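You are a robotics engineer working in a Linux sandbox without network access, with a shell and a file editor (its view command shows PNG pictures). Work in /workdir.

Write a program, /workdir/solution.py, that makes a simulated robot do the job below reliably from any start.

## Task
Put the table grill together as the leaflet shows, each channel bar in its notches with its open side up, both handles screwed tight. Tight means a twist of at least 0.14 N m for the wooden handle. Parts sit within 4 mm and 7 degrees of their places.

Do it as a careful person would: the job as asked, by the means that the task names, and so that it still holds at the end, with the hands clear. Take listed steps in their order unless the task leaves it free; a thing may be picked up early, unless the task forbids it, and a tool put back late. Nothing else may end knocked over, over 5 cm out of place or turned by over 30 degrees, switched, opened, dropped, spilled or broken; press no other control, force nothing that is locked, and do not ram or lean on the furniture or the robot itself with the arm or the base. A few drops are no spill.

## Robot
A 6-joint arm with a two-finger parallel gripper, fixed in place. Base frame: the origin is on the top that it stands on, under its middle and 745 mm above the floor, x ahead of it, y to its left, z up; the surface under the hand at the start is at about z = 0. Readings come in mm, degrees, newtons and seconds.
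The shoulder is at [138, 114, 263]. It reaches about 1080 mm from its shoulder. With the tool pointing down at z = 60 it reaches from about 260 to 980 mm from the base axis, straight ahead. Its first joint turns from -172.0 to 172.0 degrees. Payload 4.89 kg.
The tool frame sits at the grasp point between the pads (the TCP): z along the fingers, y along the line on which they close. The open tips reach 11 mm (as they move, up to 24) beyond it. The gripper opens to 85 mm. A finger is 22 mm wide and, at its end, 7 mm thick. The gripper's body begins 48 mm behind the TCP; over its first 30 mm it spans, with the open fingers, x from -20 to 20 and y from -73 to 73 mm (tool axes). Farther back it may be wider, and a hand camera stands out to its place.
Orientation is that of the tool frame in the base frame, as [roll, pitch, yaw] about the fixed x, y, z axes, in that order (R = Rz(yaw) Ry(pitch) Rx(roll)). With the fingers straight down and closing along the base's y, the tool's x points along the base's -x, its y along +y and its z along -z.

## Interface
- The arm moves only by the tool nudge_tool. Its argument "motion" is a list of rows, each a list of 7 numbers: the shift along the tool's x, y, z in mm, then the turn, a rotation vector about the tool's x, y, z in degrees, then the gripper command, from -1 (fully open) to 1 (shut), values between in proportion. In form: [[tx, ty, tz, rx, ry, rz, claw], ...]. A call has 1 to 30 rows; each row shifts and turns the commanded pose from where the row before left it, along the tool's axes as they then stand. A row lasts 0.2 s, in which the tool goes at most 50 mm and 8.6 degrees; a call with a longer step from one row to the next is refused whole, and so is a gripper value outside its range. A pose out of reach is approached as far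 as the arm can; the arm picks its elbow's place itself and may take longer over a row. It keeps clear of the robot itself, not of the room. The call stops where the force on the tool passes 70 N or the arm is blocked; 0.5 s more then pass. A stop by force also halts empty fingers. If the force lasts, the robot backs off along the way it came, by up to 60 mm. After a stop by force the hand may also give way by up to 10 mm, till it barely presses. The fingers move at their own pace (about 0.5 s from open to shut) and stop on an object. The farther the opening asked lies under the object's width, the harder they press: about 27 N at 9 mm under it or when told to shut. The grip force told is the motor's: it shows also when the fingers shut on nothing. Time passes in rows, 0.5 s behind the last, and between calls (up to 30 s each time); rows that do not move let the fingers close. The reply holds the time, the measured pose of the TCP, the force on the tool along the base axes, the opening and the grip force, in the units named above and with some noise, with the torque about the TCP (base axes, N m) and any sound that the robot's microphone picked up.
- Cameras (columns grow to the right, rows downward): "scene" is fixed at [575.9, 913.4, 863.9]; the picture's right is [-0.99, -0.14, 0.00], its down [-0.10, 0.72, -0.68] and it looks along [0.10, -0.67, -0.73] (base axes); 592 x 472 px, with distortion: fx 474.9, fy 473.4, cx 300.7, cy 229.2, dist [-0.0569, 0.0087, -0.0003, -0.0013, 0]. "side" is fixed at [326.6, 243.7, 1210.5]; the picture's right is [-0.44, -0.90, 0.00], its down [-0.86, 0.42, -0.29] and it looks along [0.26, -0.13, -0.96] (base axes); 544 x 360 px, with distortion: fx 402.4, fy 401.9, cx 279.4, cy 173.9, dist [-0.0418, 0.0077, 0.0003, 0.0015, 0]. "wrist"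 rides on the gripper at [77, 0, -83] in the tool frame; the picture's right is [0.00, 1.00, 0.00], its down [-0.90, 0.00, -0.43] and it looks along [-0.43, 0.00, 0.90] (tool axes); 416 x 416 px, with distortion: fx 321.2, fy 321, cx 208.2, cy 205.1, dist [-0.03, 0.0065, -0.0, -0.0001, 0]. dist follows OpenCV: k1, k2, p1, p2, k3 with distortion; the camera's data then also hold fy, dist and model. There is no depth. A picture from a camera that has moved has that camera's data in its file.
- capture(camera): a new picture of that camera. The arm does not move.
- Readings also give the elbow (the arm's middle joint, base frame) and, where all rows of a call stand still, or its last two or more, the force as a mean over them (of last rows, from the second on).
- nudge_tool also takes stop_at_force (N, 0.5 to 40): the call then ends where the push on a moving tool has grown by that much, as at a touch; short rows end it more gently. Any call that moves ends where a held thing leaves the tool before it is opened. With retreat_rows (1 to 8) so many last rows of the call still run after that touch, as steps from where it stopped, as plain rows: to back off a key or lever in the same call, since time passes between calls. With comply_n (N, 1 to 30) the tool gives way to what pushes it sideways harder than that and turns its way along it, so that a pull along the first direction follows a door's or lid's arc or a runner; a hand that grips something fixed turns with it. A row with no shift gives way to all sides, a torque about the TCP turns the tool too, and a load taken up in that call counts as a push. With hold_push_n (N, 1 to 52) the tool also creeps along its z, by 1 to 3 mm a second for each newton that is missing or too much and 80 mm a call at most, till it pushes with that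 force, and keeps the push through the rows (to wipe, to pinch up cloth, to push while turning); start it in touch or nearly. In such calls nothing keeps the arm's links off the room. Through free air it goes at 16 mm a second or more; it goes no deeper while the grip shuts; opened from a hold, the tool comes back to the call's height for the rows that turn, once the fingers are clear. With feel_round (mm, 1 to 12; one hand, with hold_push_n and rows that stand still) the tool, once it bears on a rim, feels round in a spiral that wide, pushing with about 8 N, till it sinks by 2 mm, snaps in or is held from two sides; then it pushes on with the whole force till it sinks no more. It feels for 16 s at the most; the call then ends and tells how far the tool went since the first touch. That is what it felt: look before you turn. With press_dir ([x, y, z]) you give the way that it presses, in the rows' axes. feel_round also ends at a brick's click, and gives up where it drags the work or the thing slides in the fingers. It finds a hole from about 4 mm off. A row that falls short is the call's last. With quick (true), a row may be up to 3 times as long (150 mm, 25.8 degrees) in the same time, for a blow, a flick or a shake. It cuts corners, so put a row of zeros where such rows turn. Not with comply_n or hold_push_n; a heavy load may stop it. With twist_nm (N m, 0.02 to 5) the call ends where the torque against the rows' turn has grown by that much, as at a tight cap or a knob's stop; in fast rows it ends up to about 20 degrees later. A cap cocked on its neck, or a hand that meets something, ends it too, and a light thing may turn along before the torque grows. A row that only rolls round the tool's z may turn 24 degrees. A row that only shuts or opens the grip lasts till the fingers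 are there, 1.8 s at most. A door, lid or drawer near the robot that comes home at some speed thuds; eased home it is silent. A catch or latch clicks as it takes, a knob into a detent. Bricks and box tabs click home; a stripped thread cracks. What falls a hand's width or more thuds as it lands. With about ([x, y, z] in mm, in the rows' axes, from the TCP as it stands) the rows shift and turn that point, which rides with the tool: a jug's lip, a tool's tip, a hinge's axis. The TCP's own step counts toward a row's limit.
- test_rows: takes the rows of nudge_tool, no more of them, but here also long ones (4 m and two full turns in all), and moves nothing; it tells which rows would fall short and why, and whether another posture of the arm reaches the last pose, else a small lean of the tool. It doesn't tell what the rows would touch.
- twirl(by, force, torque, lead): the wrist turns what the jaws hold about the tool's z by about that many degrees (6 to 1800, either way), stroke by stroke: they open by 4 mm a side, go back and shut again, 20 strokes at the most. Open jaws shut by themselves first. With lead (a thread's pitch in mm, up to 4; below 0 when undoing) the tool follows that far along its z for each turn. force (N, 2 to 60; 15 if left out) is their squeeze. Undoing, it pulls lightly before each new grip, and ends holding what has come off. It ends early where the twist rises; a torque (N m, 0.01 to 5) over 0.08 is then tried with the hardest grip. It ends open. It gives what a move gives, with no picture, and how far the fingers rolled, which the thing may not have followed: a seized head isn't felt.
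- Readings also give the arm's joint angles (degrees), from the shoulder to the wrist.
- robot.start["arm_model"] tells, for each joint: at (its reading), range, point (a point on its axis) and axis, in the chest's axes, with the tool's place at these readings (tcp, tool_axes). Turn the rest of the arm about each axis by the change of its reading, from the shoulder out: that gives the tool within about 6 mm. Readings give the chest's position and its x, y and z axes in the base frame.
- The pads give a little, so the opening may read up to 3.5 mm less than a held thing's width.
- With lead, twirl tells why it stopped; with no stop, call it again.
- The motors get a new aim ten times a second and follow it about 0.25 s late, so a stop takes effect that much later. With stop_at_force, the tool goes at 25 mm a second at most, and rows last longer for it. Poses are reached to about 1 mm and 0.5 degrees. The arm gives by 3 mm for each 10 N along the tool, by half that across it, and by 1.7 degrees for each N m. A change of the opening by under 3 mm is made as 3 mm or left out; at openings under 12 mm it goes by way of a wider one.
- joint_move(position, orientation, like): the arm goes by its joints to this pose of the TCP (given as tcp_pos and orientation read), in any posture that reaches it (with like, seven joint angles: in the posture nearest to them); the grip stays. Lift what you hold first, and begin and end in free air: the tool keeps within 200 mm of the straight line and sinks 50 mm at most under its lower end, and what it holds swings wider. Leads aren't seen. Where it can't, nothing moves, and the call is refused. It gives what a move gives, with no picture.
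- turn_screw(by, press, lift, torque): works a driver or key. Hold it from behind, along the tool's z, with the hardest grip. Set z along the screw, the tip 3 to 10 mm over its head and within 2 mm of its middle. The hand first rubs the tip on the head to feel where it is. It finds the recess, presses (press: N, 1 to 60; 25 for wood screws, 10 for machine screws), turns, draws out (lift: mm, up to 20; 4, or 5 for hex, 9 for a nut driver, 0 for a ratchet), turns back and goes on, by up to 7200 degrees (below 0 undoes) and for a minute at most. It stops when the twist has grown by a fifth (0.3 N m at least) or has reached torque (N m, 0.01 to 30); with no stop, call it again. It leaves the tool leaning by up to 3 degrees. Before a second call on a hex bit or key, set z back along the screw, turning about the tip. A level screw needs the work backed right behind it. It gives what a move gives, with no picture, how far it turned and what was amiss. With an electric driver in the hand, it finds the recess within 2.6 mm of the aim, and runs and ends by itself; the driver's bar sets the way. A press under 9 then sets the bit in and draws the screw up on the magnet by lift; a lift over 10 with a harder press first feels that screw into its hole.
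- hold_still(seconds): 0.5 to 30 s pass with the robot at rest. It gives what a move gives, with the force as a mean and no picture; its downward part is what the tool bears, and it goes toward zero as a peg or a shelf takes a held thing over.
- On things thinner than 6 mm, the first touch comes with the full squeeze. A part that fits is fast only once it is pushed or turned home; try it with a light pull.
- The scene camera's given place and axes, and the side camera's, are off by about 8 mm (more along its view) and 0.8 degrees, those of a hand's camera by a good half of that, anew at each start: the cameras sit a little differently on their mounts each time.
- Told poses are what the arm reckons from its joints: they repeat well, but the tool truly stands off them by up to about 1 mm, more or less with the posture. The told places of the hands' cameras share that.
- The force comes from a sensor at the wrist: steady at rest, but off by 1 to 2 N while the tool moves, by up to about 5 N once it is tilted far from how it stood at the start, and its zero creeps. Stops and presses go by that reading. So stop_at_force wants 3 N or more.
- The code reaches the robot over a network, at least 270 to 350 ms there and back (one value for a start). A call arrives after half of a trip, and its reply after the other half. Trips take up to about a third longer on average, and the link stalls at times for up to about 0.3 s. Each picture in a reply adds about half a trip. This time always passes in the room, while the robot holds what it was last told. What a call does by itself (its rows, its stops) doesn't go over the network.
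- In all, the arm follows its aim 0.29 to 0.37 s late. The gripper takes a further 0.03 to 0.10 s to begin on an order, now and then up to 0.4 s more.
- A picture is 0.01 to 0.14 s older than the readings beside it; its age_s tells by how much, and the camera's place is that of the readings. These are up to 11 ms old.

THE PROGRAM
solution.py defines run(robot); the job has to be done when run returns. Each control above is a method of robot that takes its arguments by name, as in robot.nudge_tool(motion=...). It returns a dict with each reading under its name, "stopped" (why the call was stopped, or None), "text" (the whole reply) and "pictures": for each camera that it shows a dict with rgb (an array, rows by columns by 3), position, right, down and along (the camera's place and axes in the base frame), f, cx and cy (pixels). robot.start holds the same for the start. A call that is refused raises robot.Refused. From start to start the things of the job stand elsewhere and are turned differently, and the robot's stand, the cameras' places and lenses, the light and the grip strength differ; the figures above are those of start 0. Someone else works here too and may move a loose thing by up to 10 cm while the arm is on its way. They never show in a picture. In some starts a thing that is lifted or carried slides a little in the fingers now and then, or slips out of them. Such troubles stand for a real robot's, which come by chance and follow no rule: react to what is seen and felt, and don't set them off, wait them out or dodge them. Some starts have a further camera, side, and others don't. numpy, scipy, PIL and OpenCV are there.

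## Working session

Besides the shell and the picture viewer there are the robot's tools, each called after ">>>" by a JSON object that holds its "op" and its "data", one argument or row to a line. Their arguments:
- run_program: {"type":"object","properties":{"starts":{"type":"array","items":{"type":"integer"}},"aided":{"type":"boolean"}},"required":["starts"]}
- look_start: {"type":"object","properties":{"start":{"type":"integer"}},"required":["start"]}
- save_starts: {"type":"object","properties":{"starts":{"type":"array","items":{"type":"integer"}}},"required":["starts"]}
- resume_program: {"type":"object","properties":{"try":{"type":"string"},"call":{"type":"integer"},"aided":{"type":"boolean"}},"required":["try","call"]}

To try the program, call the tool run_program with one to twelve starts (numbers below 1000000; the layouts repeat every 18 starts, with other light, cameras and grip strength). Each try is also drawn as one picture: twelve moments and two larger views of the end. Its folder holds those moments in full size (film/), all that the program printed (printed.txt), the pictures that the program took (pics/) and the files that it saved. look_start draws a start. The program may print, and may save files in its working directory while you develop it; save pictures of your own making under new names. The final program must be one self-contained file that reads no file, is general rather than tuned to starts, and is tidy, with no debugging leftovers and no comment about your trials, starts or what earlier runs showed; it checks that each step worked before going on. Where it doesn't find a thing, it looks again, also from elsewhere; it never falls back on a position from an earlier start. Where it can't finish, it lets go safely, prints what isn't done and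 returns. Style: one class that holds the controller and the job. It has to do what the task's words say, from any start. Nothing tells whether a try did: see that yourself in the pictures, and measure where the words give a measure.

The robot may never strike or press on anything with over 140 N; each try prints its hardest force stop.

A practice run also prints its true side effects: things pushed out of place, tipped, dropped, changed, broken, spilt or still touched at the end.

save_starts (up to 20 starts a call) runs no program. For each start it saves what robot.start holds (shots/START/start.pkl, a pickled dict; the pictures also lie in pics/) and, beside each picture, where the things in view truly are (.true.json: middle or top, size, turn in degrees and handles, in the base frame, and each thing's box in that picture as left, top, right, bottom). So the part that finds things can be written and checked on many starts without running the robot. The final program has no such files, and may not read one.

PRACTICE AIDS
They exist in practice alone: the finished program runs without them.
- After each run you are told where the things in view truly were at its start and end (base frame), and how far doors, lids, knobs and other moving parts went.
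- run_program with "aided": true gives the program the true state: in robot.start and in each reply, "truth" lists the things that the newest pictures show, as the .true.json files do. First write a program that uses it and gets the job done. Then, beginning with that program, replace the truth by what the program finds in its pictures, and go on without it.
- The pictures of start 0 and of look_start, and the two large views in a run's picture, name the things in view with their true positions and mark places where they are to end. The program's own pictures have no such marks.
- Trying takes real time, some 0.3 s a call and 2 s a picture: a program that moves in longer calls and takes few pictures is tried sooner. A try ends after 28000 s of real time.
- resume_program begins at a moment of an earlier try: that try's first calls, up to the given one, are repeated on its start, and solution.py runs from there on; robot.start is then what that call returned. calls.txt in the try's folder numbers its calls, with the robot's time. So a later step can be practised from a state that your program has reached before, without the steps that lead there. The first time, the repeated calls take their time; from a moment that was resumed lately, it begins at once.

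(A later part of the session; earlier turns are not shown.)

```bash
cd /workdir && sed -n 420,860p solution.py
```

```text
        """How much each pixel is grey, red, wood, brass or table, from 0 to 1."""
        red, yellow = np.moveaxis(view.shades[..., 1:] - self.tints[view.camera], -1, 0)
        return np.dstack([ramp(-red - yellow, 0.07, 0.19), ramp(red - 0.5 * yellow, 0.06, 0.18),
                          ramp(yellow - 0.7 * abs(red), 0.03, 0.11), ramp(yellow, 0.33, 0.5),
                          ramp(-np.hypot(red, yellow), -0.1, -0.05)]).astype(np.float32)

    @staticmethod
    def grid(middle, reach, step):
        """A square of points on the table, rows along y and columns along x."""
        offsets = np.arange(-reach, reach + step / 2, step)
        x, y = np.meshgrid(middle[0] + offsets, middle[1] + offsets)
        return np.dstack([x, y, np.zeros_like(x)])

    def chart(self, views, masks, points):
        """The colours at these points, mostly from the steepest views; NaN where none shows them."""
        total = weights = 0
        for view, mask in zip(views, masks):
            pixels, rays = self.project(view, points), self.eye(view)[:3, 3] - points
            weight = self.sample(mask, pixels, cv2.INTER_NEAREST) * (rays[..., 2] / norm(rays, axis=-1)) ** 10
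            total = total + weight[..., None].astype(np.float32) * self.sample(self.colours(view), pixels)
            weights = weights + weight[..., None].astype(np.float32)
        return total / np.where(weights > 0, weights, np.nan)

    def locate(self, kind, views, middle, reach, step, known=(), pull=0.0):
        """The likely poses of things of one kind near a place, as (score, pose), the best first. The
        pull is what a score counts less for each mm from that place."""
        patches = LOOKS[kind]
        size = int(np.ceil(max(np.hypot(max(map(abs, p[2:4])), max(map(abs, p[4:6]))) for p in patches) / step))
        points = self.grid(middle, reach + size * step, step)
        masks = [self.unhidden(view, self.solid(known), 2) for view in views]
        charts = {z: np.nan_to_num(self.chart(views, masks, points + [0, 0, z]), nan=0.3)
                  for z in {patch[1] for patch in patches}}
        best, yaws = np.full(points.shape[:2], -1.0, np.float32), np.zeros(points.shape[:2])
        local = self.grid((0, 0), size * step, step)
        for yaw in np.arange(0, 360 / len(variants(kind, np.eye(4))), np.clip(130 / size, 3, 6)):
            x, y, _ = np.moveaxis(apply(frame(rz=-yaw), local) / step, -1, 0)
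            kernels = {}
            for colour, z, x0, x1, y0, y1, weight in patches:
                inside = (ramp(np.minimum(x - x0 / step, x1 / step - x), -0.5, 0.5)
                          * ramp(np.minimum(y - y0 / step, y1 / step - y), -0.5, 0.5))
                kernels[colour, z] = kernels.get((colour, z), 0) + weight * inside / inside.sum()
            score = sum(cv2.filter2D(charts[z][..., colour], -1, kernel.astype(np.float32))
                        for (colour, z), kernel in kernels.items())
            yaws[score > best] = yaw
            best = np.maximum(best, score)
        found = []
        best[abs(points[..., :2] - middle[:2]).max(-1) > reach] = -1
        while best.max() > 0.3 and len(found) < 16:
            cell = np.unravel_index((best - pull * norm(points[..., :2] - middle[:2], axis=-1)).argmax(), best.shape)
            pose = frame(*points[cell], rz=yaws[cell])
            found.append((float(best[cell]), pose))
            best[(abs(apply(inv(pose), points)[..., :2]) < EXTENTS[kind][:2] + 6).all(-1)] = -1
        return found

    def visible_edges(self, kind, pose, view, others):
        """The points on a thing's edges that a view shows, their pixels, and the edges' directions there."""
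        eye, (local, directions) = self.eye(view)[:3, 3], EDGES[kind]
        points = apply(pose, local)
        pixels = self.project(view, points)
        along = self.project(view, apply(pose, local + directions)) - pixels
        seen = self.sample(view.inner, pixels[None], cv2.INTER_NEAREST)[0] > 0
        seen &= norm(along, axis=1) * norm(points - eye, axis=1) > 0.3 * view.lens["f"]
        seen[seen] = ~hidden_by(np.vstack([pose @ SHAPES[kind], others]), eye, points[seen])
        return local[seen], pixels[seen], along[seen] / norm(along[seen], axis=1, keepdims=True)

    def edge_profiles(self, kind, pose, view, others, offsets):
        """For each visible point on a thing's edges: the picture's edge strength across that edge,
        and how far the edge moves with the six steps of the thing and the six of the camera."""
        local, pixels, along = self.visible_edges(kind, pose, view, others)
        if not len(local):
            return np.zeros((0, len(offsets))), np.zeros((0, 12))
        across = along[:, ::-1] * [1, -1]
        lines = pixels[:, None] + offsets[:, None] * across[:, None]
        shades = sum(self.sample(view.shades, lines + k * along[:, None], cv2.INTER_CUBIC) for k in (-1.5, 0, 1.5)) / 3
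        strength = norm(np.gradient(shades, offsets, axis=1) * [1, 3, 3], axis=-1)
        strength = strength / (strength + 0.08) * self.sample(view.inner, lines, cv2.INTER_NEAREST)
        moved = [self.project(view, apply(stepped(pose, step), local)) for step in 0.1 * np.eye(6)]
        moved += [self.project(view, apply(pose, local), stepped(self.eye(view), step)) for step in 0.1 * np.eye(6)]
        return strength, ((np.array(moved) - pixels) * across).sum(-1).T / 0.1

    def fit(self, kind, pose, views, spread, others=(), mount_spread=(0,) * 6):
        """Moves a thing, within about the spread of its six steps, until its edges lie on those in
        the views; with a mount spread, the camera's mount is corrected too. Gives the pose and how
        well the edges agree, from 0 to 1."""
        spread, camera = np.r_[spread, mount_spread], views[0].camera
        mount, others = self.mounts[camera], self.solid(others)
        state, result, agreement = np.zeros(12), pose, 0.0
        for reach, searches in ((40, [(5, 2.5, 1.2), (1.2,)]), (8, [(1.2,)])):
            offsets = np.arange(-reach, reach + 0.1, 0.5)
            strength, slopes = map(np.vstack, zip(*[self.edge_profiles(kind, result, view, others, offsets)
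                                                    for view in views]))
            if len(strength) < 12:
                break
            change, agreement = max((self.align(strength, slopes * spread, offsets, state, blurs) for blurs in searches),
                                    key=lambda found: found[1])
            state = state + change
            result = stepped(pose, (state * spread)[:6])
            self.mounts[camera] = stepped(mount, (state * spread)[6:])
        return result, agreement

    @staticmethod
    def align(strength, slopes, offsets, state, blurs):
        """The change of the state (in spreads) that brings most edge points onto strong edges."""
        rows, change = np.arange(len(strength)), np.zeros(len(state))

        def columns(shifts):
            return np.clip(np.rint(2 * (shifts - offsets[0])).astype(int), 0, len(offsets) - 1)

        _, gains, directions = np.linalg.svd(slopes, full_matrices=False)
        for blur in blurs:
            soft = gaussian_filter1d(strength, 2 * blur, axis=1) - 0.5 * gaussian_filter1d(strength, 6 * blur, axis=1)
            for direction in 3 * list(directions[gains > 1]):
                pace = min(0.3 * blur / abs(slopes @ direction).max(), 0.2)
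                trials = change + np.outer(np.arange(-40, 41) * pace, direction)
                scores = soft[rows, columns(trials @ slopes.T)].sum(1) - 0.15 * ((state + trials) ** 2).sum(1)
                change = trials[scores.argmax()]
        before, after = np.roll(strength, 1, axis=1), np.roll(strength, -1, axis=1)
        peaks = strength * ((strength > before) & (strength >= after))
        places = offsets + 0.25 * (after - before) / np.maximum(2 * strength - before - after, 1e-6)
        for width in (1.5, 1.2, 1.0, 0.8, 0.8, 0.8):
            votes = peaks * np.exp(-0.5 * ((offsets - (slopes @ change)[:, None]) / width) ** 2)
            weights, targets = 0.5 * votes.max(1) ** 2, places[rows, votes.argmax(1)]
            change = np.linalg.solve(slopes.T * weights @ slopes + np.eye(len(state)),
                                     slopes.T @ (weights * np.where(weights > 1e-4, targets, 0)) - state)
        return change, float(votes.max(1).mean())

    def is_upset(self, thing, views):
        """Tells whether a thing is a bar that shows no pair of bright rims, as it would with its open side up."""
        x, y = np.meshgrid(np.arange(-75, 75), np.arange(-12, 12.1, 0.5))
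        contrasts = []
        for view in views if thing.kind == "bar" else ():
            pixels = self.project(view, apply(thing.pose, np.dstack([x, y, np.full(x.shape, 16)])))
            profiles = self.sample(view.shades, pixels, cv2.INTER_CUBIC)[..., 0].reshape(len(y), 10, -1).mean(-1)
            seen = self.sample(view.clear, pixels, cv2.INTER_NEAREST).reshape(len(y), 10, -1).all((0, 2))
            rims = cv2.dilate(cv2.morphologyEx(profiles, cv2.MORPH_TOPHAT, np.ones((11, 1))), np.ones((3, 1)))
            if seen.any():
                contrasts.append(np.median(np.minimum(rims[:-31], rims[31:]).max(0)[seen]))
        return bool(max(contrasts, default=1) < 0.08)

    def resting_poses(self):
        """Gives, for one direction after the other, the poses in which a bar could rest on the grill."""
        points = apply(inv(self.firebox.pose), np.vstack([apply(thing.pose, EDGES[thing.kind][0]) for thing in self.things]))
        relief = np.zeros((400, 400), np.float32)

        def cells(places):
            return tuple(np.moveaxis(np.clip(np.rint(places[..., :2] / 2).astype(int) + 200, 0, 399), -1, 0))

        np.maximum.at(relief, cells(points), points[:, 2])
        relief = cv2.dilate(relief, cv2.getStructuringElement(cv2.MORPH_ELLIPSE, (7, 7)))
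        places, axis = frame(*combinations(range(-240, 241, 20), range(-240, 241, 2))), np.arange(-80, 81, 10)
        slopes = np.arange(-0.5, 0.51, 0.02)
        for yaw in np.arange(0, 180, 1.5):
            level = frame(rz=yaw) @ places
            level = level[(abs(level[:, :2, 3]) < EXTENTS["firebox"][:2] + 30).all(1)]
            heights = (relief[cells(apply(level, np.outer(axis, (1, 0, 0))))][:, None] - np.outer(slopes, axis)).max(-1)
            z, pitch = heights.min(1), -np.degrees(np.arctan(slopes[heights.argmin(1)]))
            rests = (z > 70) & (abs(pitch) < 22)
            if rests.any():
                yield self.firebox.pose @ level[rests] @ frame(z=z[rests], ry=pitch[rests])

    def strange_edges(self, view):
        """The edges in a view that no known thing accounts for. Each pixel holds a vector as long as its
        edge is strong, at twice the edge's angle."""
        down, right = np.gradient(view.shades[..., 0])
        steepness, known = np.hypot(right, down) + 1e-6, np.zeros(down.shape, complex)
        edges = (down - 1j * right) ** 2 / steepness ** 2
        for thing in self.things:
            _, pixels, along = self.visible_edges(thing.kind, thing.pose, view, self.solid(self.others(thing)))
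            known[tuple(pixels.round().astype(int).T[::-1])] = (along @ [1, 1j]) ** 2
        edges *= ramp((edges.conj() * gaussian_filter(known, 2)).real, 0.02, 0) * steepness / (steepness + 0.05)
        return cv2.GaussianBlur(np.dstack([edges.real, edges.imag]).astype(np.float32) * view.clear[..., None], (0, 0), 1)

    def locate_stray(self, views):
        """The likeliest place of a bar that has fallen onto the grill, as (score, pose of its middle).
        Three of its four long edges show in each view. Lines along the grill count less, as it has many."""
        fields = [self.strange_edges(view) for view in views]
        marks = combinations((-8, 8), (-8, 8), np.linspace(-80, 80, 9))[[2, 0, 1]].T

        def best_of(poses):
            scores = -0.14 * ramp(abs(poses[:, :3, 0] @ self.firebox.pose[:3, 0]), 0.88, 0.95)
            for view, field in zip(views, fields):
                pixels = self.project(view, apply(poses, marks))
                along = (pixels[:, 8:9] - pixels[:, :1]) @ [1, 1j]
                edges = (self.sample(field, pixels) @ [1, -1j] * (along / abs(along)) ** 2).real.reshape(-1, 4, 9)
                nearness = apply(inv(poses), self.eye(view)[None, :3, 3]) @ marks[4::9].T
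                scores += (edges.mean(-1) * (nearness > nearness.min(-1, keepdims=True))[:, 0]).sum(1) / 3 / len(views)
            return float(scores.max()), poses[scores.argmax()]

        rolls = frame(z=8, rx=np.array([-22, 0, 22, 45]))
        found = [best_of((poses[:, None] @ rolls).reshape(-1, 4, 4)) for poses in self.resting_poses()]
        for share in (1, 1, 0.7, 0.5, 0.3, 0.2):
            changes = frame(*self.random.normal(0, share * np.array([8, 1.5, 2, 10, 1.5, 1]), (300, 6)).T)
            found = [best_of(pose @ changes) for _, pose in sorted(found, key=lambda one: -one[0])[:12]]
        return max(found, key=lambda one: one[0])

    @staticmethod
    def solid(things):
        """The shape that these things make together."""
        return np.vstack([np.zeros((0, 4, 4))] + [thing.pose @ SHAPES[thing.kind] for thing in things])

    # ----------------------------------------------------------------------------------- the room

    def bare_table(self, views):
        """The cells of the room's chart in which these views show the table's top."""
        bare = self.chart(views, [view.clear for view in views], self.floor)[..., TABLE] > 0.5
        return cv2.morphologyEx(bare.astype(np.uint8), cv2.MORPH_OPEN, np.ones((3, 3)))

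    def measure_table(self, bare):
        """Finds the table's outline, as a flat box, round its bare parts and the robot's foot. A wall may
        stand at any edge, though neither close to the shoulder nor where the cook stands, in front of the
        firebox; the leeway is each cell's distance from such walls."""
        wide = cv2.morphologyEx(bare, cv2.MORPH_OPEN, np.ones((6, 6)))
        _, areas, sizes, _ = cv2.connectedComponentsWithStats(cv2.dilate(wide, np.ones((15, 15))))
        if len(sizes) < 2:
            raise RuntimeError("no table in sight")
        top = (areas == 1 + sizes[1:, cv2.CC_STAT_AREA].argmax()) & (wide > 0) | (norm(self.floor, axis=-1) < 100)
        middle, (length, width), angle = cv2.minAreaRect(self.floor[top][:, :2].astype(np.float32))
        self.table = frame(*middle, rz=angle) @ box(-length / 2, length / 2, -width / 2, width / 2, -1, 1)
        cells = apply(inv(self.table), self.floor)
        insets = [(1 - side * cells[..., axis]) * size / 2 for (axis, size), side in product(enumerate((length, width)), (-1, 1))]
        shoulder = self.cells(self.shoulder)
        cook = self.cells((self.firebox.pose @ frame(y=-800) if self.firebox else self.tool())[:3, 3])
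        self.leeway = np.min([inset + max(0, 275 - inset[shoulder], 80 - inset[cook]) for inset in insets], axis=0)

    def room_around(self, things):
        """How far each cell of the chart lies from these things' outlines."""
        spaces = [(abs(apply(inv(thing.pose), self.floor))[..., :2] - EXTENTS[thing.kind][:2]).max(-1)
                  for thing in things]
        return np.min(spaces, axis=0)

    def chart_heights(self, bare):
        """Gives a height to all that covers the table and is no part of the kit: the broader, the taller.
        What is very broad, like the leaflet, is taken to lean back from its front edge. What was free before
        stays free, as the growing grill hides more and more of the table."""
        on_table = abs(apply(inv(self.table), self.floor)).max(-1) < 1
        covered = (on_table & (bare == 0) & (self.room_around(self.things) > 25)).astype(np.uint8)
        covered = cv2.morphologyEx(covered, cv2.MORPH_OPEN, np.ones((3, 3)))
        covered = cv2.morphologyEx(covered, cv2.MORPH_CLOSE, np.ones((5, 5)))
        depths = CELL * cv2.distanceTransform(covered, cv2.DIST_L2, 5)
        count, areas = cv2.connectedComponents(covered)
        x, y, _ = np.moveaxis(apply(inv(self.firebox.pose), self.floor), -1, 0)
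        heights, foot = np.zeros(bare.shape, np.float32), norm(self.floor, axis=-1) < 340
        for area in (areas == index for index in range(1, count)):
            heights[area] = min(TALLEST, 4 * depths[area].max())
            if np.ptp(x[area]) > 300 and y[area].mean() > 0 and foot[area].mean() < 0.5:
                fronts = np.where(abs(x[area][:, None] - x[area]) < 20, y[area], np.inf).min(1)
                heights[area] = np.minimum(TALLEST, 2 * (y[area] - fronts))
        heights[foot] = np.minimum(heights[foot], 135)
        self.heights = np.minimum(self.heights, cv2.dilate(heights, np.ones((3, 3))))

    def cells(self, points):
        """The indices of the chart's cells under these points."""
        index = np.clip(np.rint((points[..., :2] - self.floor[0, 0, :2]) / CELL).astype(int), 0, len(self.floor) - 1)
        return index[..., 1], index[..., 0]

    def body(self, joints, gap, load=None):
        """For each posture, points on the arm, the hand and its load."""
        hand = hand_points(round(gap)) if load is None else np.vstack([hand_points(round(gap)), load])
        links = links_for(joints, self.shoulder)
        return np.concatenate([apply(link, own) for link, own in zip(links, [*LIMBS, hand])], axis=-2)

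    def clearance(self, joints, gap, things, load=None, leeway=15):
        """For each posture, how far the arm, the hand and the points of its load stay from the room
        and from these things; none, if they come nearer to a wall than the leeway."""
        points = self.body(joints, gap, load)
        cells = self.cells(points)
        space = np.where(self.leeway[cells] > leeway, points[..., 2] - self.heights[cells], -np.inf)
        low = points[..., 2] < 200
        points, nearest = points[low], space[low]
        for thing in things:
            local = apply(inv(thing.pose), points)
            near = (abs(local) < EXTENTS[thing.kind] + 30).all(-1)
            nearest[near] = np.minimum(nearest[near], distance_to(SHAPES[thing.kind], local[near]))
        space[low] = nearest
        return space.min(-1)

    # ------------------------------------------------------------------------------------- moving

    def rows(self, path):
        return [[*steps(start, end).tolist(), self.claw] for start, end in pairwise([self.tool(), *path])]

    def follow(self, path, **options):
        """Moves through these poses, one for each row, and checks that the load is still there."""
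        self.reading = self.robot.nudge_tool(motion=self.rows(path), **options)
        if self.held and self.gap() < max(self.held.width - 5, self.held.width / 2):
            self.held = None
            raise RuntimeError("it slipped out of the fingers")

    def set_gap(self, gap):
        self.claw = float(1 - 2 * gap / 85)
        self.follow([self.tool()])

    def glide(self, poses, speed=42.0):
        """Goes through a series of poses, starting and ending gently."""
        strides = np.array([steps(start, end) for start, end in pairwise(poses)])
        rows = np.r_[0, np.maximum(norm(strides[:, :3], axis=1) / speed, norm(strides[:, 3:], axis=1) / 7).cumsum()]
        for begin, end in pairwise(np.linspace(0, rows[-1], 2 + int(rows[-1] / 26))):
            ticks = np.arange(int(end - begin) + 4) + 0.5
            pace = np.minimum(1, np.minimum(ticks / 2.5, ticks[::-1] / 3.5))
            places = np.interp(begin + (end - begin) * pace.cumsum() / pace.sum(), rows, range(len(rows))) * (1 - 1e-9)
            path = [stepped(poses[int(place)], place % 1 * strides[int(place)]) for place in places]
            self.follow(path)
            if self.reading["stopped"] or distance(self.tool(), path[-1]) > 10:
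                raise RuntimeError(f"the arm did not arrive: {self.reading['stopped'] or 'out of reach'}")

    def feel_towards(self, goal, pace, force):
        """Moves straight towards a pose by so many mm for each row, and tells whether it touched."""
        start = self.tool()
        count = 1 + int(distance(start, goal) / pace)
        path = [stepped(start, share * steps(start, goal)) for share in np.arange(1, count + 1) / count]
        for first in range(0, count, 30):
            self.follow(path[first:first + 30], stop_at_force=force)
            if self.reading["stopped"]:
                return True
        return False

    def can_follow(self, joints):
        """Asks the robot whether it could go through these postures without meeting itself."""
        joints = joints[np.linspace(0, len(joints) - 1, min(len(joints), 30)).round().astype(int)]
        return "fall short" not in self.robot.test_rows(motion=self.rows(links_for(joints, self.shoulder)[-1]))["text"]

    def can_reach(self, pose, height=0):
        """Asks the robot whether it could come down to a pose from that height above it."""
        here, above, there = joints_for(np.array([self.tool(), raised(pose, height), pose]), self.shoulder)
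        return self.can_follow(np.vstack([np.linspace(here, above, 13)[1:], there]))

    def ascent(self, pose, level, scatter):
        """The postures that raise a pose to a level, drawn in or out as far as the reach requires, and
        aside at random by about the scatter."""
        outward = (pose[:2, 3] - self.shoulder[:2]) / norm(pose[:2, 3] - self.shoulder[:2])
        rise, reaches = max(0, level - pose[2, 3]), np.arange(-240, 241, 15)
        shifts = np.outer(reaches, outward) + self.random.normal(0, scatter, 2)
        shares = np.linspace(0, 1, 1 + int(np.ceil((rise + 2 * scatter) / 15)))
        joints = joints_for(frame(*np.multiply.outer(shifts.T, shares ** 2), rise * shares) @ pose, self.shoulder)
        return joints[np.argmin(strain(joints[:, -1]) + abs(reaches) / 20)]

    def travel(self, goal):
        """Goes to a pose in free air: up, across at the lowest level that is clear, and down."""
        start, held = self.tool(), self.held
        load = held and np.vstack(apply(frame(ry=np.array([-SWING, 0, SWING])) @ inv(held.grasp), EDGES[held.thing.kind][0][::5]))
        things = self.others(held and held.thing)
        ends = joints_for(np.array([start, goal]), self.shoulder)
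        if not np.isfinite(ends).all():
            raise RuntimeError("the place is out of reach")
        leeway = min(30, self.leeway[self.cells(self.body(ends, self.gap(), load))].min() - 12)
        clearance = partial(self.clearance, gap=self.gap(), things=things, load=load, leeway=leeway)
        margins = np.minimum(clearance(ends), 12) - 3
        for scatter, level in product((0, 30, 60, 60, 90, 120), range(int(min(start[2, 3], goal[2, 3])), 640, 35)):
            up, down = self.ascent(start, level, scatter), self.ascent(goal, level, scatter)[::-1]
            if not np.isfinite(np.vstack([up, down])).all():
                continue
            across = np.linspace(up[-1], down[0], 2 + int(abs(down[0] - up[-1]) @ JOINT_SWEEP / 35))
            bow = self.random.normal(0, scatter / 8) * np.sin(np.linspace(0, np.pi, len(across)))
            across[:, 1:3] += np.outer(bow, (1, -1)) * ramp(len(across), 3, 10)
            legs = [leg for leg in ((up, margins[0]), (across, 25), (down, margins[1])) if np.ptp(leg[0], axis=0).max() > 0.1]
            if (all(clearance(joints).min() >= margin for joints, margin in legs)
                    and self.can_follow(np.vstack([up, across, down]))):
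                for joints, _ in legs:
                    self.glide(links_for(joints, self.shoulder)[-1])
                return
        raise RuntimeError("no free way for the arm")

    # ----------------------------------------------------------------------------------- planning

    def doubt(self, count):
        """Random costs that grow with each setback, so that a new attempt goes another way."""
        return self.random.uniform(0, 0.8 * min(self.setbacks, 4), count)

    def look_at(self, point, reach, unlike=(), side=(0, 0, 1)):
        """Takes a picture of a point from that far away, as nearly from the given side as the arm can,
        and from elsewhere than these views."""
        lean, bearing, roll = combinations((0, 12, 24, 36, 48), range(0, 360, 30), range(0, 360, 30))
        eyes = frame(*point, ry=lean, rz=bearing) @ frame(z=reach, rx=180, rz=roll - bearing) @ frame(rx=-6)
        poses = eyes @ inv(self.camera)
        joints = joints_for(poses, self.shoulder)
        aside = np.degrees(np.arccos(np.minimum(1, (eyes[:, :3, 3] - point) @ side / reach)))
        costs = np.where(bearing > 30 * lean, np.inf, aside / 12) + 3 * strain(joints) + self.doubt(len(poses))
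        costs += np.nan_to_num(abs(joints - joints_for(self.tool(), self.shoulder)).max(-1) / 50)
        for view in unlike:
            costs += 5 * ramp(distance(eyes, view.told), 0.55 * reach, 0)
            costs += 2 * ramp(np.vecdot(eyes[:, :3, 0], view.told[:3, 0]), 0, 1)
        if self.gap() < 80:
            self.set_gap(85)
        for index in np.argsort(costs)[:np.isfinite(costs).sum()]:
            if self.clearance(joints[index], 85, self.things, leeway=45) > 35 and self.can_reach(poses[index]):
                self.travel(poses[index])
                return self.look()
        raise RuntimeError("no place to look from")

    def effort(self, poses):
        """The cost of the postures in which the tool comes down to these poses."""
        strains = [strain(joints_for(raised(poses, height), self.shoulder)) for height in (0, 50)]
        return np.where(poses[..., 2, 2] < -0.2, 2 * np.maximum(*strains) + 7 * (1 + poses[..., 2, 2]), np.inf)

    def tightness(self, pose, gap, things):
        """The cost of coming down to a pose with little room for the hand; infinite with none."""
        space = self.clearance(joints_for(raised(pose, np.r_[0:20:4, 20:51:5]), self.shoulder), gap, things).min()
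        return 3 * ramp(space, 4, 0) ** 2 if space > 0.3 else np.inf

    def plan(self, thing, targets, extras=0.0, limit=np.inf):
        """The best way to grip a thing and the best of the target poses to take it to, each of which
        may have an extra cost; None if there is none under the limit."""
        ways = GRIPS[thing.kind]
        costs = ways.cost + thing.upset * ways.low + self.effort(thing.pose @ ways.approach) + self.doubt(len(ways))
        for pose in self.mishaps:
            costs += 5 * ramp(norm((thing.pose @ ways.approach - pose) * [60, 60, 60, 1], axis=(1, 2)), 40, 10)
        ways, costs = ways[costs < limit], costs[costs < limit]
        totals = costs[:, None] + self.effort(targets @ ways.hold[:, None]) + extras
        best = None
        for i in np.argsort(totals.min(1, initial=np.inf)):
            if totals[i].min() >= limit:
                break
            pick = thing.pose @ ways[i].approach
            totals[i] += self.tightness(pick, ways[i].opening, self.things)
            for j in np.argsort(totals[i])[:40]:
                if totals[i, j] >= limit:
                    break
                place = targets[j] @ ways[i].hold
                total = totals[i, j] + self.tightness(place, ways[i].release, self.others(thing))
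                if total < limit and self.can_reach(pick, 50) and self.can_reach(place, 50):
                    best, limit = (ways[i], targets[j]), total - 0.2
        return best

    def free_spots(self, thing, kind):
        """Poses on the bare table, in easy reach, for a thing that is then of this kind; and their costs."""
        on_table = abs(apply(inv(self.table), self.floor)).max(-1) < 0.97
        room = np.minimum(CELL * cv2.distanceTransform((on_table & (self.heights == 0)).astype(np.uint8), cv2.DIST_L2, 5),
                          self.room_around(self.others(thing)))
        cells = self.floor[::4, ::4]
        cells = cells[(room[::4, ::4] > 40) & (abs(norm(cells[..., :2] - self.shoulder[:2], axis=-1) - 570) < 190)]
        spots = frame(cells[:, :1], cells[:, 1:2], rz=np.arange(0, 360, 30)).reshape(-1, 4, 4)
        outline = combinations(np.linspace(-1, 1, 9), (-1, 1), (0,)).T * EXTENTS[kind]
        space = room[self.cells(apply(spots, outline))].min(-1)
        costs = distance(spots, thing.pose) / 400 + 4 * ramp(space, 110, 30)
        costs += self.effort(spots[:, None] @ frame(z=40, rx=180, rz=np.array([0, 180]))).min(1)
        best = [index for index in np.argsort(costs) if space[index] > 30][:240]
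        return spots[best], costs[best]

    # ------------------------------------------------------------------------------------ finding

    def sweep(self):
```

```bash
cd /workdir && sed -n 860,1280p solution.py
```

```text
    def sweep(self):
        """Takes pictures of all the table that is in reach, from high up."""
        counts = np.ceil(2 * norm(self.table[:3, :2], axis=0) / 350).astype(int)
        x, y = combinations(*[(2 * np.arange(count) + 1) / count - 1 for count in counts])
        stations = list(apply(self.table, np.c_[x, y, 0 * x]))
        views = []
        while stations:
            station = stations.pop(int(np.argmin(norm(stations - self.tool()[:3, 3], axis=1))))
            outward = (station - self.shoulder) * [1, 1, 0]
            if norm(outward) > 150:
                try:
                    views.append(self.look_at(station + outward * (np.clip(norm(outward), 300, 980) / norm(outward) - 1), 500))
                except RuntimeError as problem:
                    print(f"part of the table was not seen: {problem}")
        if not views:
            raise RuntimeError("the table cannot be seen")
        return views

    def survey(self, views):
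        """Finds the firebox and every part on the table, and charts what else is in the way."""
        bare = self.bare_table(views)
        self.measure_table(bare)
        self.things = [thing for thing in self.things if self.firebox is thing
                       or (self.firebox is thing.base and (thing.kind != "bar" or thing.seat is not None))]
        middle, reach = self.table[:3, 3], abs(self.table[:2, :2]).sum(1).max()
        for kind, count in (("firebox", 1), ("rack", 1), ("pan", 1), ("gutter", 1), ("bar", 8), ("handle", 2), ("upright", 2)):
            count -= sum(thing.kind == kind or (kind in HANDLES and thing.kind in HANDLES) for thing in self.things)
            found = self.locate(kind, views, middle, reach, 3 if kind in HANDLES else 4, self.things) if count > 0 else []
            for score, pose in [one for one in found if abs(apply(inv(self.table), one[1][None, :3, 3])).max() < 1][:count]:
                if score > SURE:
                    self.adopt(self.add(kind, pose), views)
        if self.firebox is None:
            raise RuntimeError("the firebox was not found")
        self.chart_heights(bare)

    def adopt(self, thing, views):
        """Takes in a newly found thing, and what stands in it."""
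        if thing.kind == "firebox":
            self.firebox = thing
        if thing.kind not in HANDLES:
            self.measure(thing, views, [5, 5, 0, 0, 0, 2])
        if thing.kind == "rack":
            for kind, slot in RACK_SLOTS:
                pose, agreement = self.fit(kind, thing.pose @ slot, views, [12, 1, 0, 1, 0, 0.5], self.things)
                if agreement > CLEAR_EDGES:
                    self.add(kind, pose, thing)

    def search_grill(self, views):
        """Looks on the grill for the bars that are neither in their seats nor on the table."""
        for _ in range(8 - sum(thing.kind == "bar" for thing in self.things)):
            score, pose = self.locate_stray(views)
            if score < STRAY:
                break
            roll = np.degrees(np.arctan2(pose[2, 1], pose[2, 2]))
            bar = self.add("bar", pose @ frame(rx=-roll) @ frame(z=-8), self.firebox)
            bar.upset = abs((roll + 45) % 90 - 45) > 12 or self.is_upset(bar, views)
            bar.home = self.free_spots(bar, "bar")[0][0], None
            if not bar.upset:
                self.measure(bar, views, [4, 1.5, 2, 0, 1.5, 1])

    def view_firebox(self, count):
        """Takes so many pictures of the firebox: two from above its ends, the others aslant."""
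        views = []
        for x in (88, -88, 0, 0, 0)[:count]:
            views.append(self.look_at(apply(self.firebox.pose, np.array([[x, 0, 60]]))[0], 310, views))
        return views

    def calibrate(self):
        """Measures the firebox and the hand camera's mount together, and gives the views of it."""
        for _ in range(2):
            views, mount = self.view_firebox(5), self.mounts["wrist"]
            if [self.measure(self.firebox, views, [5, 5, 0, 0, 0, 1.5], [4, 4, 5, 0.5, 0.5, 0.5], least)
                    for least in (CLEAR_EDGES, SHARP_EDGES)][-1]:
                return views
            self.mounts["wrist"] = mount
            self.find(self.firebox)
        raise RuntimeError("the firebox could not be measured")

    def measure(self, thing, views, spread, mount_spread=(0,) * 6, least=CLEAR_EDGES):
        """Corrects a thing's pose from views in which it is expected, and tells whether it is there."""
        pose, agreement = self.fit(thing.kind, thing.pose, views, spread, self.others(thing), mount_spread)
        if agreement > least:
            self.relocate(thing, pose)
        return agreement > least

    def sight(self, thing, view):
        """Finds a thing again in a view, even if it has been moved; tells whether it did."""
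        if thing.base is not None:
            return self.measure(thing.base, [view], [2, 2, 0, 0, 0, 1]) and self.measure(thing, [view], [4, 1, 0.5, 0.5, 0.5, 0.5])
        known = [other for other in self.others(thing) if other.base is not thing]
        found = self.locate(thing.kind, [view], thing.pose[:3, 3], 125, 1.5 if thing.kind in HANDLES else 2.5, known, 0.001)
        if not found or found[0][0] < SURE:
            return False
        self.relocate(thing, min(variants(thing.kind, found[0][1]), key=lambda pose: abs(steps(thing.pose, pose)[5])))
        thing.upset = self.is_upset(thing, [view])
        return thing.kind in HANDLES or thing.upset or self.measure(thing, [view], [3, 3, 0, 0, 0, 2])

    def find(self, thing):
        """Goes to look at a thing, if need be from several sides; what stands on edge is seen aslant."""
        views, side = [], (thing.base.pose @ frame(rx=30) if thing.base else thing.pose)[:3, 2]
        for reach in (170 + 1.2 * EXTENTS[thing.kind][0], 400, 400):
            views.append(self.look_at(thing.pose[:3, 3] + [0, 0, EXTENTS[thing.kind][2] / 2], reach, views, side))
            if self.sight(thing, views[-1]):
                return
        raise RuntimeError(f"the {thing.kind} is not where it was")

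    def is_there(self, thing, view):
        """Tells whether a close view, which may show little or nothing of it, agrees with a thing's place."""
        if thing.base is None and thing is not self.firebox and thing.pose[2, 2] > 0.5:  # a bar on end mirrors the table
            inside = EXTENTS[thing.kind] * combinations(np.linspace(-0.9, 0.9, 19), (-0.5, 0, 0.5), (0.4,)).T
            bare = self.chart([view], [view.clear], apply(thing.pose, inside)[None])[..., TABLE]
            if (bare > 0.5).sum() > 0.3 * np.isfinite(bare).sum():
                return False
        if thing.kind in HANDLES or thing.upset:
            return True
        _, agreement = self.fit(thing.kind, thing.pose, [view], [1.5, 1.5, 0.5, 0, 0, 0.4], self.others(thing))
        return not 0 < agreement < CLEAR_EDGES

    # ----------------------------------------------------------------------------------- handling

    def lift(self, height):
        """Raises the hand, and stops if what it holds is caught."""
        if self.feel_towards(raised(self.tool(), height), 4, 10):
            raise RuntimeError("something holds it down")

    def pick(self, thing, way):
        """Grips a thing and lifts it; tells whether it was still there."""
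        goal = thing.pose @ way.approach
        self.set_gap(way.opening)
        self.travel(raised(goal, 50))
        if not self.is_there(thing, self.look()):
            self.setbacks += 1
            return False
        self.mishaps.append(goal)
        if self.feel_towards(goal, 4, 6) and distance(self.tool(), goal) > 3:
            raise RuntimeError("the fingers met something")
        grasp = way.hold @ inv(way.approach) @ inv(thing.pose) @ self.tool()
        grasp[:3, :3] = way.hold[:3, :3]
        self.set_gap(0)
        if abs(self.gap() - way.width - 2 * thing.upset) > min(3, way.width / 2) + 2 * thing.upset:
            raise RuntimeError("the fingers did not shut on it")
        self.mishaps.pop()
        self.held = SimpleNamespace(thing=thing, grasp=grasp, width=way.width, release=way.release)
        if thing.base is not self.firebox:
            thing.home = thing.pose, thing.base
        self.lift(45)
        thing.base = None
        return True

    def let_go(self, base):
        """Leaves the held thing on a base, and draws the fingers off it."""
        held, self.held = self.held, None
        held.thing.pose, held.thing.base = self.tool() @ inv(held.grasp), base
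        self.set_gap(held.release)
        self.feel_towards(self.tool() @ frame(z=-15), 4, 10)
        self.lift(35)

    def bring_over(self, target):
        """Carries the held thing to above a pose, and gives the tool's pose down there."""
        goal = target @ self.held.grasp
        self.travel(raised(goal, 45 + EXTENTS[self.held.thing.kind][0] * np.sin(np.radians(SWING))))
        return goal

    def lower(self, goal, slack, search):
        """Lowers the held thing towards a pose of the tool. If it stays more than the slack above it, the
        hand pushes it level and may then search for the way in. Gives the height that remains."""
        def height():
            return self.tool()[2, 3] - goal[2, 3]

        if not (self.feel_towards(raised(goal, 14), 4, 5) or self.feel_towards(raised(goal, -9), 1.5, 4)):
            raise RuntimeError("there is nothing under it")
        if height() > slack:
            self.feel_towards(raised(goal, -9), 1.5, 9)
        before = 45
        while search and slack < height() < before - 1.5:
            before = height()
            self.follow([self.tool()] * 5, hold_push_n=8, feel_round=5, press_dir=(-self.tool()[2, :3]).tolist())
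        return height()

    def put_down(self, target, base=None):
        """Sets the held thing down on the table or in the rack."""
        thing = self.held.thing
        self.lower(self.bring_over(target), 5, base is not None)
        self.let_go(base)
        thing.pose = target

    def hover(self, seat):
        """Brings the held thing over its seat, checks that the firebox is there, and gives the tool's pose at the seat."""
        held = self.held
        goal, view = self.bring_over(self.firebox.pose @ seat), self.look()
        held.thing.pose = self.tool() @ inv(held.grasp)
        if not self.is_there(self.firebox, view):
            raise RuntimeError("the firebox is not where it was")
        return goal

    def insert(self, seat):
        """Lowers the held part into its seat and lets go; tells whether it was felt to go right in."""
        thing = self.held.thing
        for aside, enough in ((0, 6), (2, 6), (-2, 7), (0, 9)):
            # A bar finds its notches by its own weight; searching would shake the others out of place.
            height = self.lower(self.hover(seat @ frame(y=aside)), 2, thing.kind != "bar")
            if height < enough:
                self.let_go(self.firebox)
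                return abs(height) < 2 or self.touch_top(thing, self.firebox.pose @ seat) < 2.2
            self.lift(45 - height)
        raise RuntimeError("it does not go in")

    def touch_top(self, thing, place):
        """Feels with the fingertips how far a thing stands above its place."""
        gap = max(0, GRIPS[thing.kind].width.min() - 9)
        poses = variants(thing.kind, place) @ frame(z=EXTENTS[thing.kind][2] + fingertip(gap), rx=180)
        goal = poses[self.effort(poses).argmin()]
        self.set_gap(gap)
        self.travel(raised(goal, 30))
        touched = self.feel_towards(raised(goal, -5), 1.5, 4)
        height = self.tool()[2, 3] - goal[2, 3]
        self.lift(35)
        if not touched:
            thing.base = None
            raise RuntimeError(f"the {thing.kind} is not on the firebox")
        thing.pose[2, 3] = place[2, 3] + height
        return height

    def screw_on(self, seat):
        """Sets the held handle on its stud and screws it tight."""
        thing, goal = self.held.thing, self.hover(seat)
        high = self.lower(goal, 7.5, True) > 7.5
        if high and not self.feel_towards(raised(self.tool(), 20), 4, 10):
            raise RuntimeError("the handle did not find its stud")
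        self.held = None
        thing.pose, thing.base = self.firebox.pose @ seat, self.firebox
        if high:  # the thread holds it, so it has slid down between the pads and is gripped anew
            self.set_gap(44)
            self.feel_towards(raised(goal, 4), 2, 6)
        turned, tight = 0, False
        for _ in range(5):
            self.reading = self.robot.twirl(by=720, force=15, torque=0.25, lead=1.25)
            turned += self.reading["fingers rolled"]
            tight = "twist" in str(self.reading["stopped"]) and turned > 540
            if tight:
                break
            if self.reading["stopped"]:  # it has jammed too soon, so the thread is started anew
                self.reading, turned = self.robot.twirl(by=-turned - 90, force=30, lead=-1.25), 0
        self.set_gap(44)
        self.lift(45)
        return tight

    def check_firebox(self):
        """Measures the firebox anew, and gives the views of it."""
        views = self.view_firebox(2)
        pose, agreement = self.fit("firebox", self.firebox.pose, views, [2, 2, 0, 0, 0, 0.7], self.others(self.firebox))
        if agreement < SHARP_EDGES or distance(pose, self.firebox.pose) > 6:
            raise RuntimeError("the firebox is not where it was")
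        self.relocate(self.firebox, pose)
        return views

    def is_seated(self, thing, seat, felt, views):
        """Tells whether a part sits in its seat. One that was felt to go home can be off only lengthwise."""
        if thing.kind in HANDLES:
            return felt
        if felt:
            thing.pose = self.firebox.pose @ seat
        if not self.measure(thing, views, [3, 0.5, 0.5, 0.3, 0.2 if felt else 1, 0.2]):
            thing.base = None
            raise RuntimeError(f"the {thing.kind} is not on the firebox")
        along, across = steps(self.firebox.pose @ seat, thing.pose)[:2]
        thing.upset = self.is_upset(thing, views) or (felt and thing.kind == "bar" and abs(across) > 3)
        if felt and not thing.upset:
            thing.pose = self.firebox.pose @ seat @ frame(along)
        return felt and not thing.upset and abs(along) < 2.2

    def advance(self, kind, seat):
        """Moves one part of this kind on towards its seat, and tells whether it now sits there."""
        loose = [thing for thing in self.things if thing.seat is None and thing.kind in (HANDLES if kind in HANDLES else [kind])]
        if not loose:
            raise RuntimeError("none is in sight")
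        thing = loose[np.argmin([norm(one.pose[:3, 3] - self.shoulder) / 150 - 9 * (one.base is self.firebox) - 6 * (one.kind == "upright")
                                 for one in loose] + self.doubt(len(loose)))]
        if thing.base is not self.firebox:
            self.find(thing)
        ready = thing.kind == kind and not thing.upset
        direct = ready and self.plan(thing, variants(kind, self.firebox.pose @ seat), limit=DIRECT[kind])
        if direct:
            way, target = direct
            seat = inv(self.firebox.pose) @ target
            if self.pick(thing, way):
                felt = self.screw_on(seat) if kind == "upright" else self.insert(seat)
                thing.seat = seat if self.is_seated(thing, seat, felt, self.check_firebox()) else None
            return thing.seat is not None
        if thing.kind == "handle":
            self.stand_up(thing)
        elif thing.upset and thing.base is None:
            self.turn_over(thing)
        else:
            self.move_closer(thing)
        return False

    def carry(self, thing, plan):
        """Carries out a plan that ends on the table; tells whether the thing was still there."""
        if plan is None:
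            raise RuntimeError(f"there is no way to grip the {thing.kind}")
        found = self.pick(thing, plan[0])
        if found:
            self.put_down(plan[1])
        return found

    def move_closer(self, thing):
        """Puts a thing down where it is easy to grip."""
        return self.carry(thing, self.plan(thing, *self.free_spots(thing, thing.kind)))

    def stand_up(self, handle):
        """Stands a handle on its brass end, or at least brings it to where that can be done."""
        spots, costs = self.free_spots(handle, "upright")
        plan = self.plan(handle, spots @ STAND_UP, costs)
        if plan is None:
            self.move_closer(handle)
        elif self.carry(handle, plan):
            handle.kind, handle.pose = "upright", handle.pose @ inv(STAND_UP)

    def turn_over(self, bar):
        """Lays a bar on its next side: it is stood on end, and taken up again by its other two sides."""
        spots, costs = self.free_spots(bar, "bar")
        stands = (spots[:, None] @ ON_END).reshape(-1, 4, 4)
        regrips = (stands @ NEXT_SIDE)[:, None] @ GRIPS["bar"].hold[GRIPS["bar"].cost == 0]
        plan = self.plan(bar, stands, np.repeat(costs, 2) + self.effort(regrips).min(1))
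        if plan is not None:
            if not self.carry(bar, plan):
                return
            bar.pose = bar.pose @ NEXT_SIDE
        if not self.move_closer(bar):
            raise RuntimeError("the bar is not where it was")

    def gather(self):
        """Fetches a bar that the arm reaches only lying low, while the grill is not yet in its way;
        tells whether that work is over."""
        far = [thing for thing in self.things if thing.kind == "bar" and norm((thing.pose[:3, 3] - self.shoulder)[:2]) > 1000]
        if not far or self.setbacks > 2:
            return True
        self.find(far[0])
        self.move_closer(far[0])
        return False

    def free_hand(self):
        """Puts back what the hand holds, or else sets it down where it is, and raises the hand."""
        if self.held and self.held.thing.base is None:
            with suppress(*self.failures):
                self.lift(30)
                self.put_down(*self.held.thing.home)
        if self.held:
            self.feel_towards(raised(self.tool(), -self.tool()[2, 3]), 3, 12)
            self.let_go(self.held.thing.base)
        elif self.tool()[2, 3] < 200:
            self.set_gap(np.clip(self.gap() + 8, 26, 85))
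            self.lift(45)

    def take_stock(self):
        """Gets to know the table, the kit and the hand camera, at the start and after a setback."""
        if self.firebox is None:
            view = self.look("scene")
            self.learn_tint([view])
            self.measure_table(self.bare_table([view]))
            self.things, self.heights = [], np.full(self.leeway.shape, TALLEST)
        views = self.sweep()
        self.learn_tint(views)
        if self.firebox is None:
            self.survey(views)
        close_views = self.calibrate()
        self.survey(views)
        if all(kind == "bar" for _, kind, _ in self.steps_left()):
            self.search_grill(close_views)

    def persist(self, name, action):
        """Repeats an action until it tells that it is done; tells whether it came to that."""
        self.setbacks = 0
        for _ in range(ATTEMPTS):
            try:
                if self.lost:
                    self.free_hand()
                    self.take_stock()
                    self.lost = False
                if action():
                    return True
            except self.failures as problem:
                print(f"{name}: {problem}")
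                self.setbacks, self.lost = self.setbacks + 1, True
        return False

    def review(self):
        """Looks the grill over, and notes the bars that have crept along their notches."""
        views = self.check_firebox()
        for thing in self.things:
            if thing.kind == "bar" and thing.seat is not None and not self.is_seated(thing, thing.seat, True, views):
                thing.seat = None
        return True

    def steps_left(self):
        taken = [thing.seat for thing in self.things if thing.seat is not None]
        return [step for step in STEPS if not any(distance(step[2], seat) < 1 for seat in taken)]

    def run(self):
        self.persist("getting ready", self.gather)
        for _ in range(3):
            if not all(self.persist(name, partial(self.advance, kind, seat)) for name, kind, seat in self.steps_left()):
                break
            if self.persist("the last look", self.review) and not self.steps_left():
                print("the grill is put together")
                return
        with suppress(*self.failures):
            self.free_hand()
        print("not done:", ", ".join(step[0] for step in self.steps_left()) or "the last look")


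def run(robot):
    GrillAssembly(robot).run()
```

```bash
cd /workdir && awk 'length>125 {print FILENAME": "FNR": "length}' src/*.py; sed -n 125,152p src/e_motion.py; ./build.sh dev/log.py && (time OMP_NUM_THREADS=1 timeout 560 python3 dev/kin.py 0-17) 2>&1 | tail -40; cp dev/solution_030.py solution.py
```

```text
src/d_room.py: 21: 130
src/e_motion.py: 65: 130
src/e_motion.py: 80: 126
src/f_job.py: 15: 127
src/f_job.py: 29: 127
src/f_job.py: 92: 131
src/f_job.py: 277: 129
src/f_job.py: 280: 139
src/f_job.py: 339: 126
    def plan(self, thing, targets, extras=0.0, limit=np.inf):
        """The best way to grip a thing and the best of the target poses to take it to, each of which
        may have an extra cost; None if there is none under the limit."""
        ways = GRIPS[thing.kind]
        costs = ways.cost + thing.upset * ways.low + self.effort(thing.pose @ ways.approach) + self.doubt(len(ways))
        for pose in self.mishaps:
            costs += 5 * ramp(norm((thing.pose @ ways.approach - pose) * [60, 60, 60, 1], axis=(1, 2)), 40, 10)
        ways, costs = ways[costs < limit], costs[costs < limit]
        totals = costs[:, None] + self.effort(targets @ ways.hold[:, None]) + extras
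        best = None
        for i in np.argsort(totals.min(1, initial=np.inf)):
            if totals[i].min() >= limit:
                break
            pick = thing.pose @ ways[i].approach
            totals[i] += self.tightness(pick, ways[i].opening, self.things)
            if thing.base is None:  # the knuckles give the firebox a wider berth where they can
                totals[i] += min(4, self.tightness(pick, ways[i].opening + 12, [self.firebox]))
            for j in np.argsort(totals[i])[:40]:
                if totals[i, j] >= limit:
                    break
                place = targets[j] @ ways[i].hold
                total = totals[i, j] + self.tightness(place, ways[i].release, self.others(thing))
                if total < limit and self.can_reach(pick, 50) and self.can_reach(place, 50):
                    best, limit = (ways[i], targets[j]), total - 0.2
        return best

    def free_spots(self, thing, kind):
        """Poses on the bare table, in easy reach, for a thing that is then of this kind; and their costs."""
0 sim 1191 calls 664 cpu 7 downs 4  0 []
1 sim 1154 calls 642 cpu 12 downs 3  0 []
2 sim 1152 calls 647 cpu 30 downs 3  0 []
3 sim 1147 calls 623 cpu 8 downs 2  0 []
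4 sim 1151 calls 646 cpu 7 downs 3  0 []
5 sim 1104 calls 615 cpu 9 downs 2  0 []
6 sim 1132 calls 637 cpu 19 downs 3  0 []
7 sim 1121 calls 631 cpu 10 downs 3  0 []
8 sim 1141 calls 627 cpu 18 downs 2  0 []
9 sim 1128 calls 621 cpu 8 downs 2  0 []
10 sim 1218 calls 674 cpu 7 downs 4  0 []
11 sim 1145 calls 640 cpu 8 downs 3  1 [(21, 'limb3', 'mid', 41)]
12 sim 1170 calls 639 cpu 7 downs 3  0 []
13 sim 1110 calls 622 cpu 8 downs 2  0 []
14 sim 1169 calls 647 cpu 7 downs 3  0 []
15 sim 1187 calls 673 cpu 18 downs 3  0 []
16 sim 1143 calls 631 cpu 20 downs 2  0 []
17 sim 1139 calls 640 cpu 15 downs 3  6 [(18, 'hand', 'beg', 86), (18, 'hand', 'beg', 91), (18, 'hand', 'beg', 94)]

real	1m54.332s
user	3m35.517s
sys	0m0.932s
```

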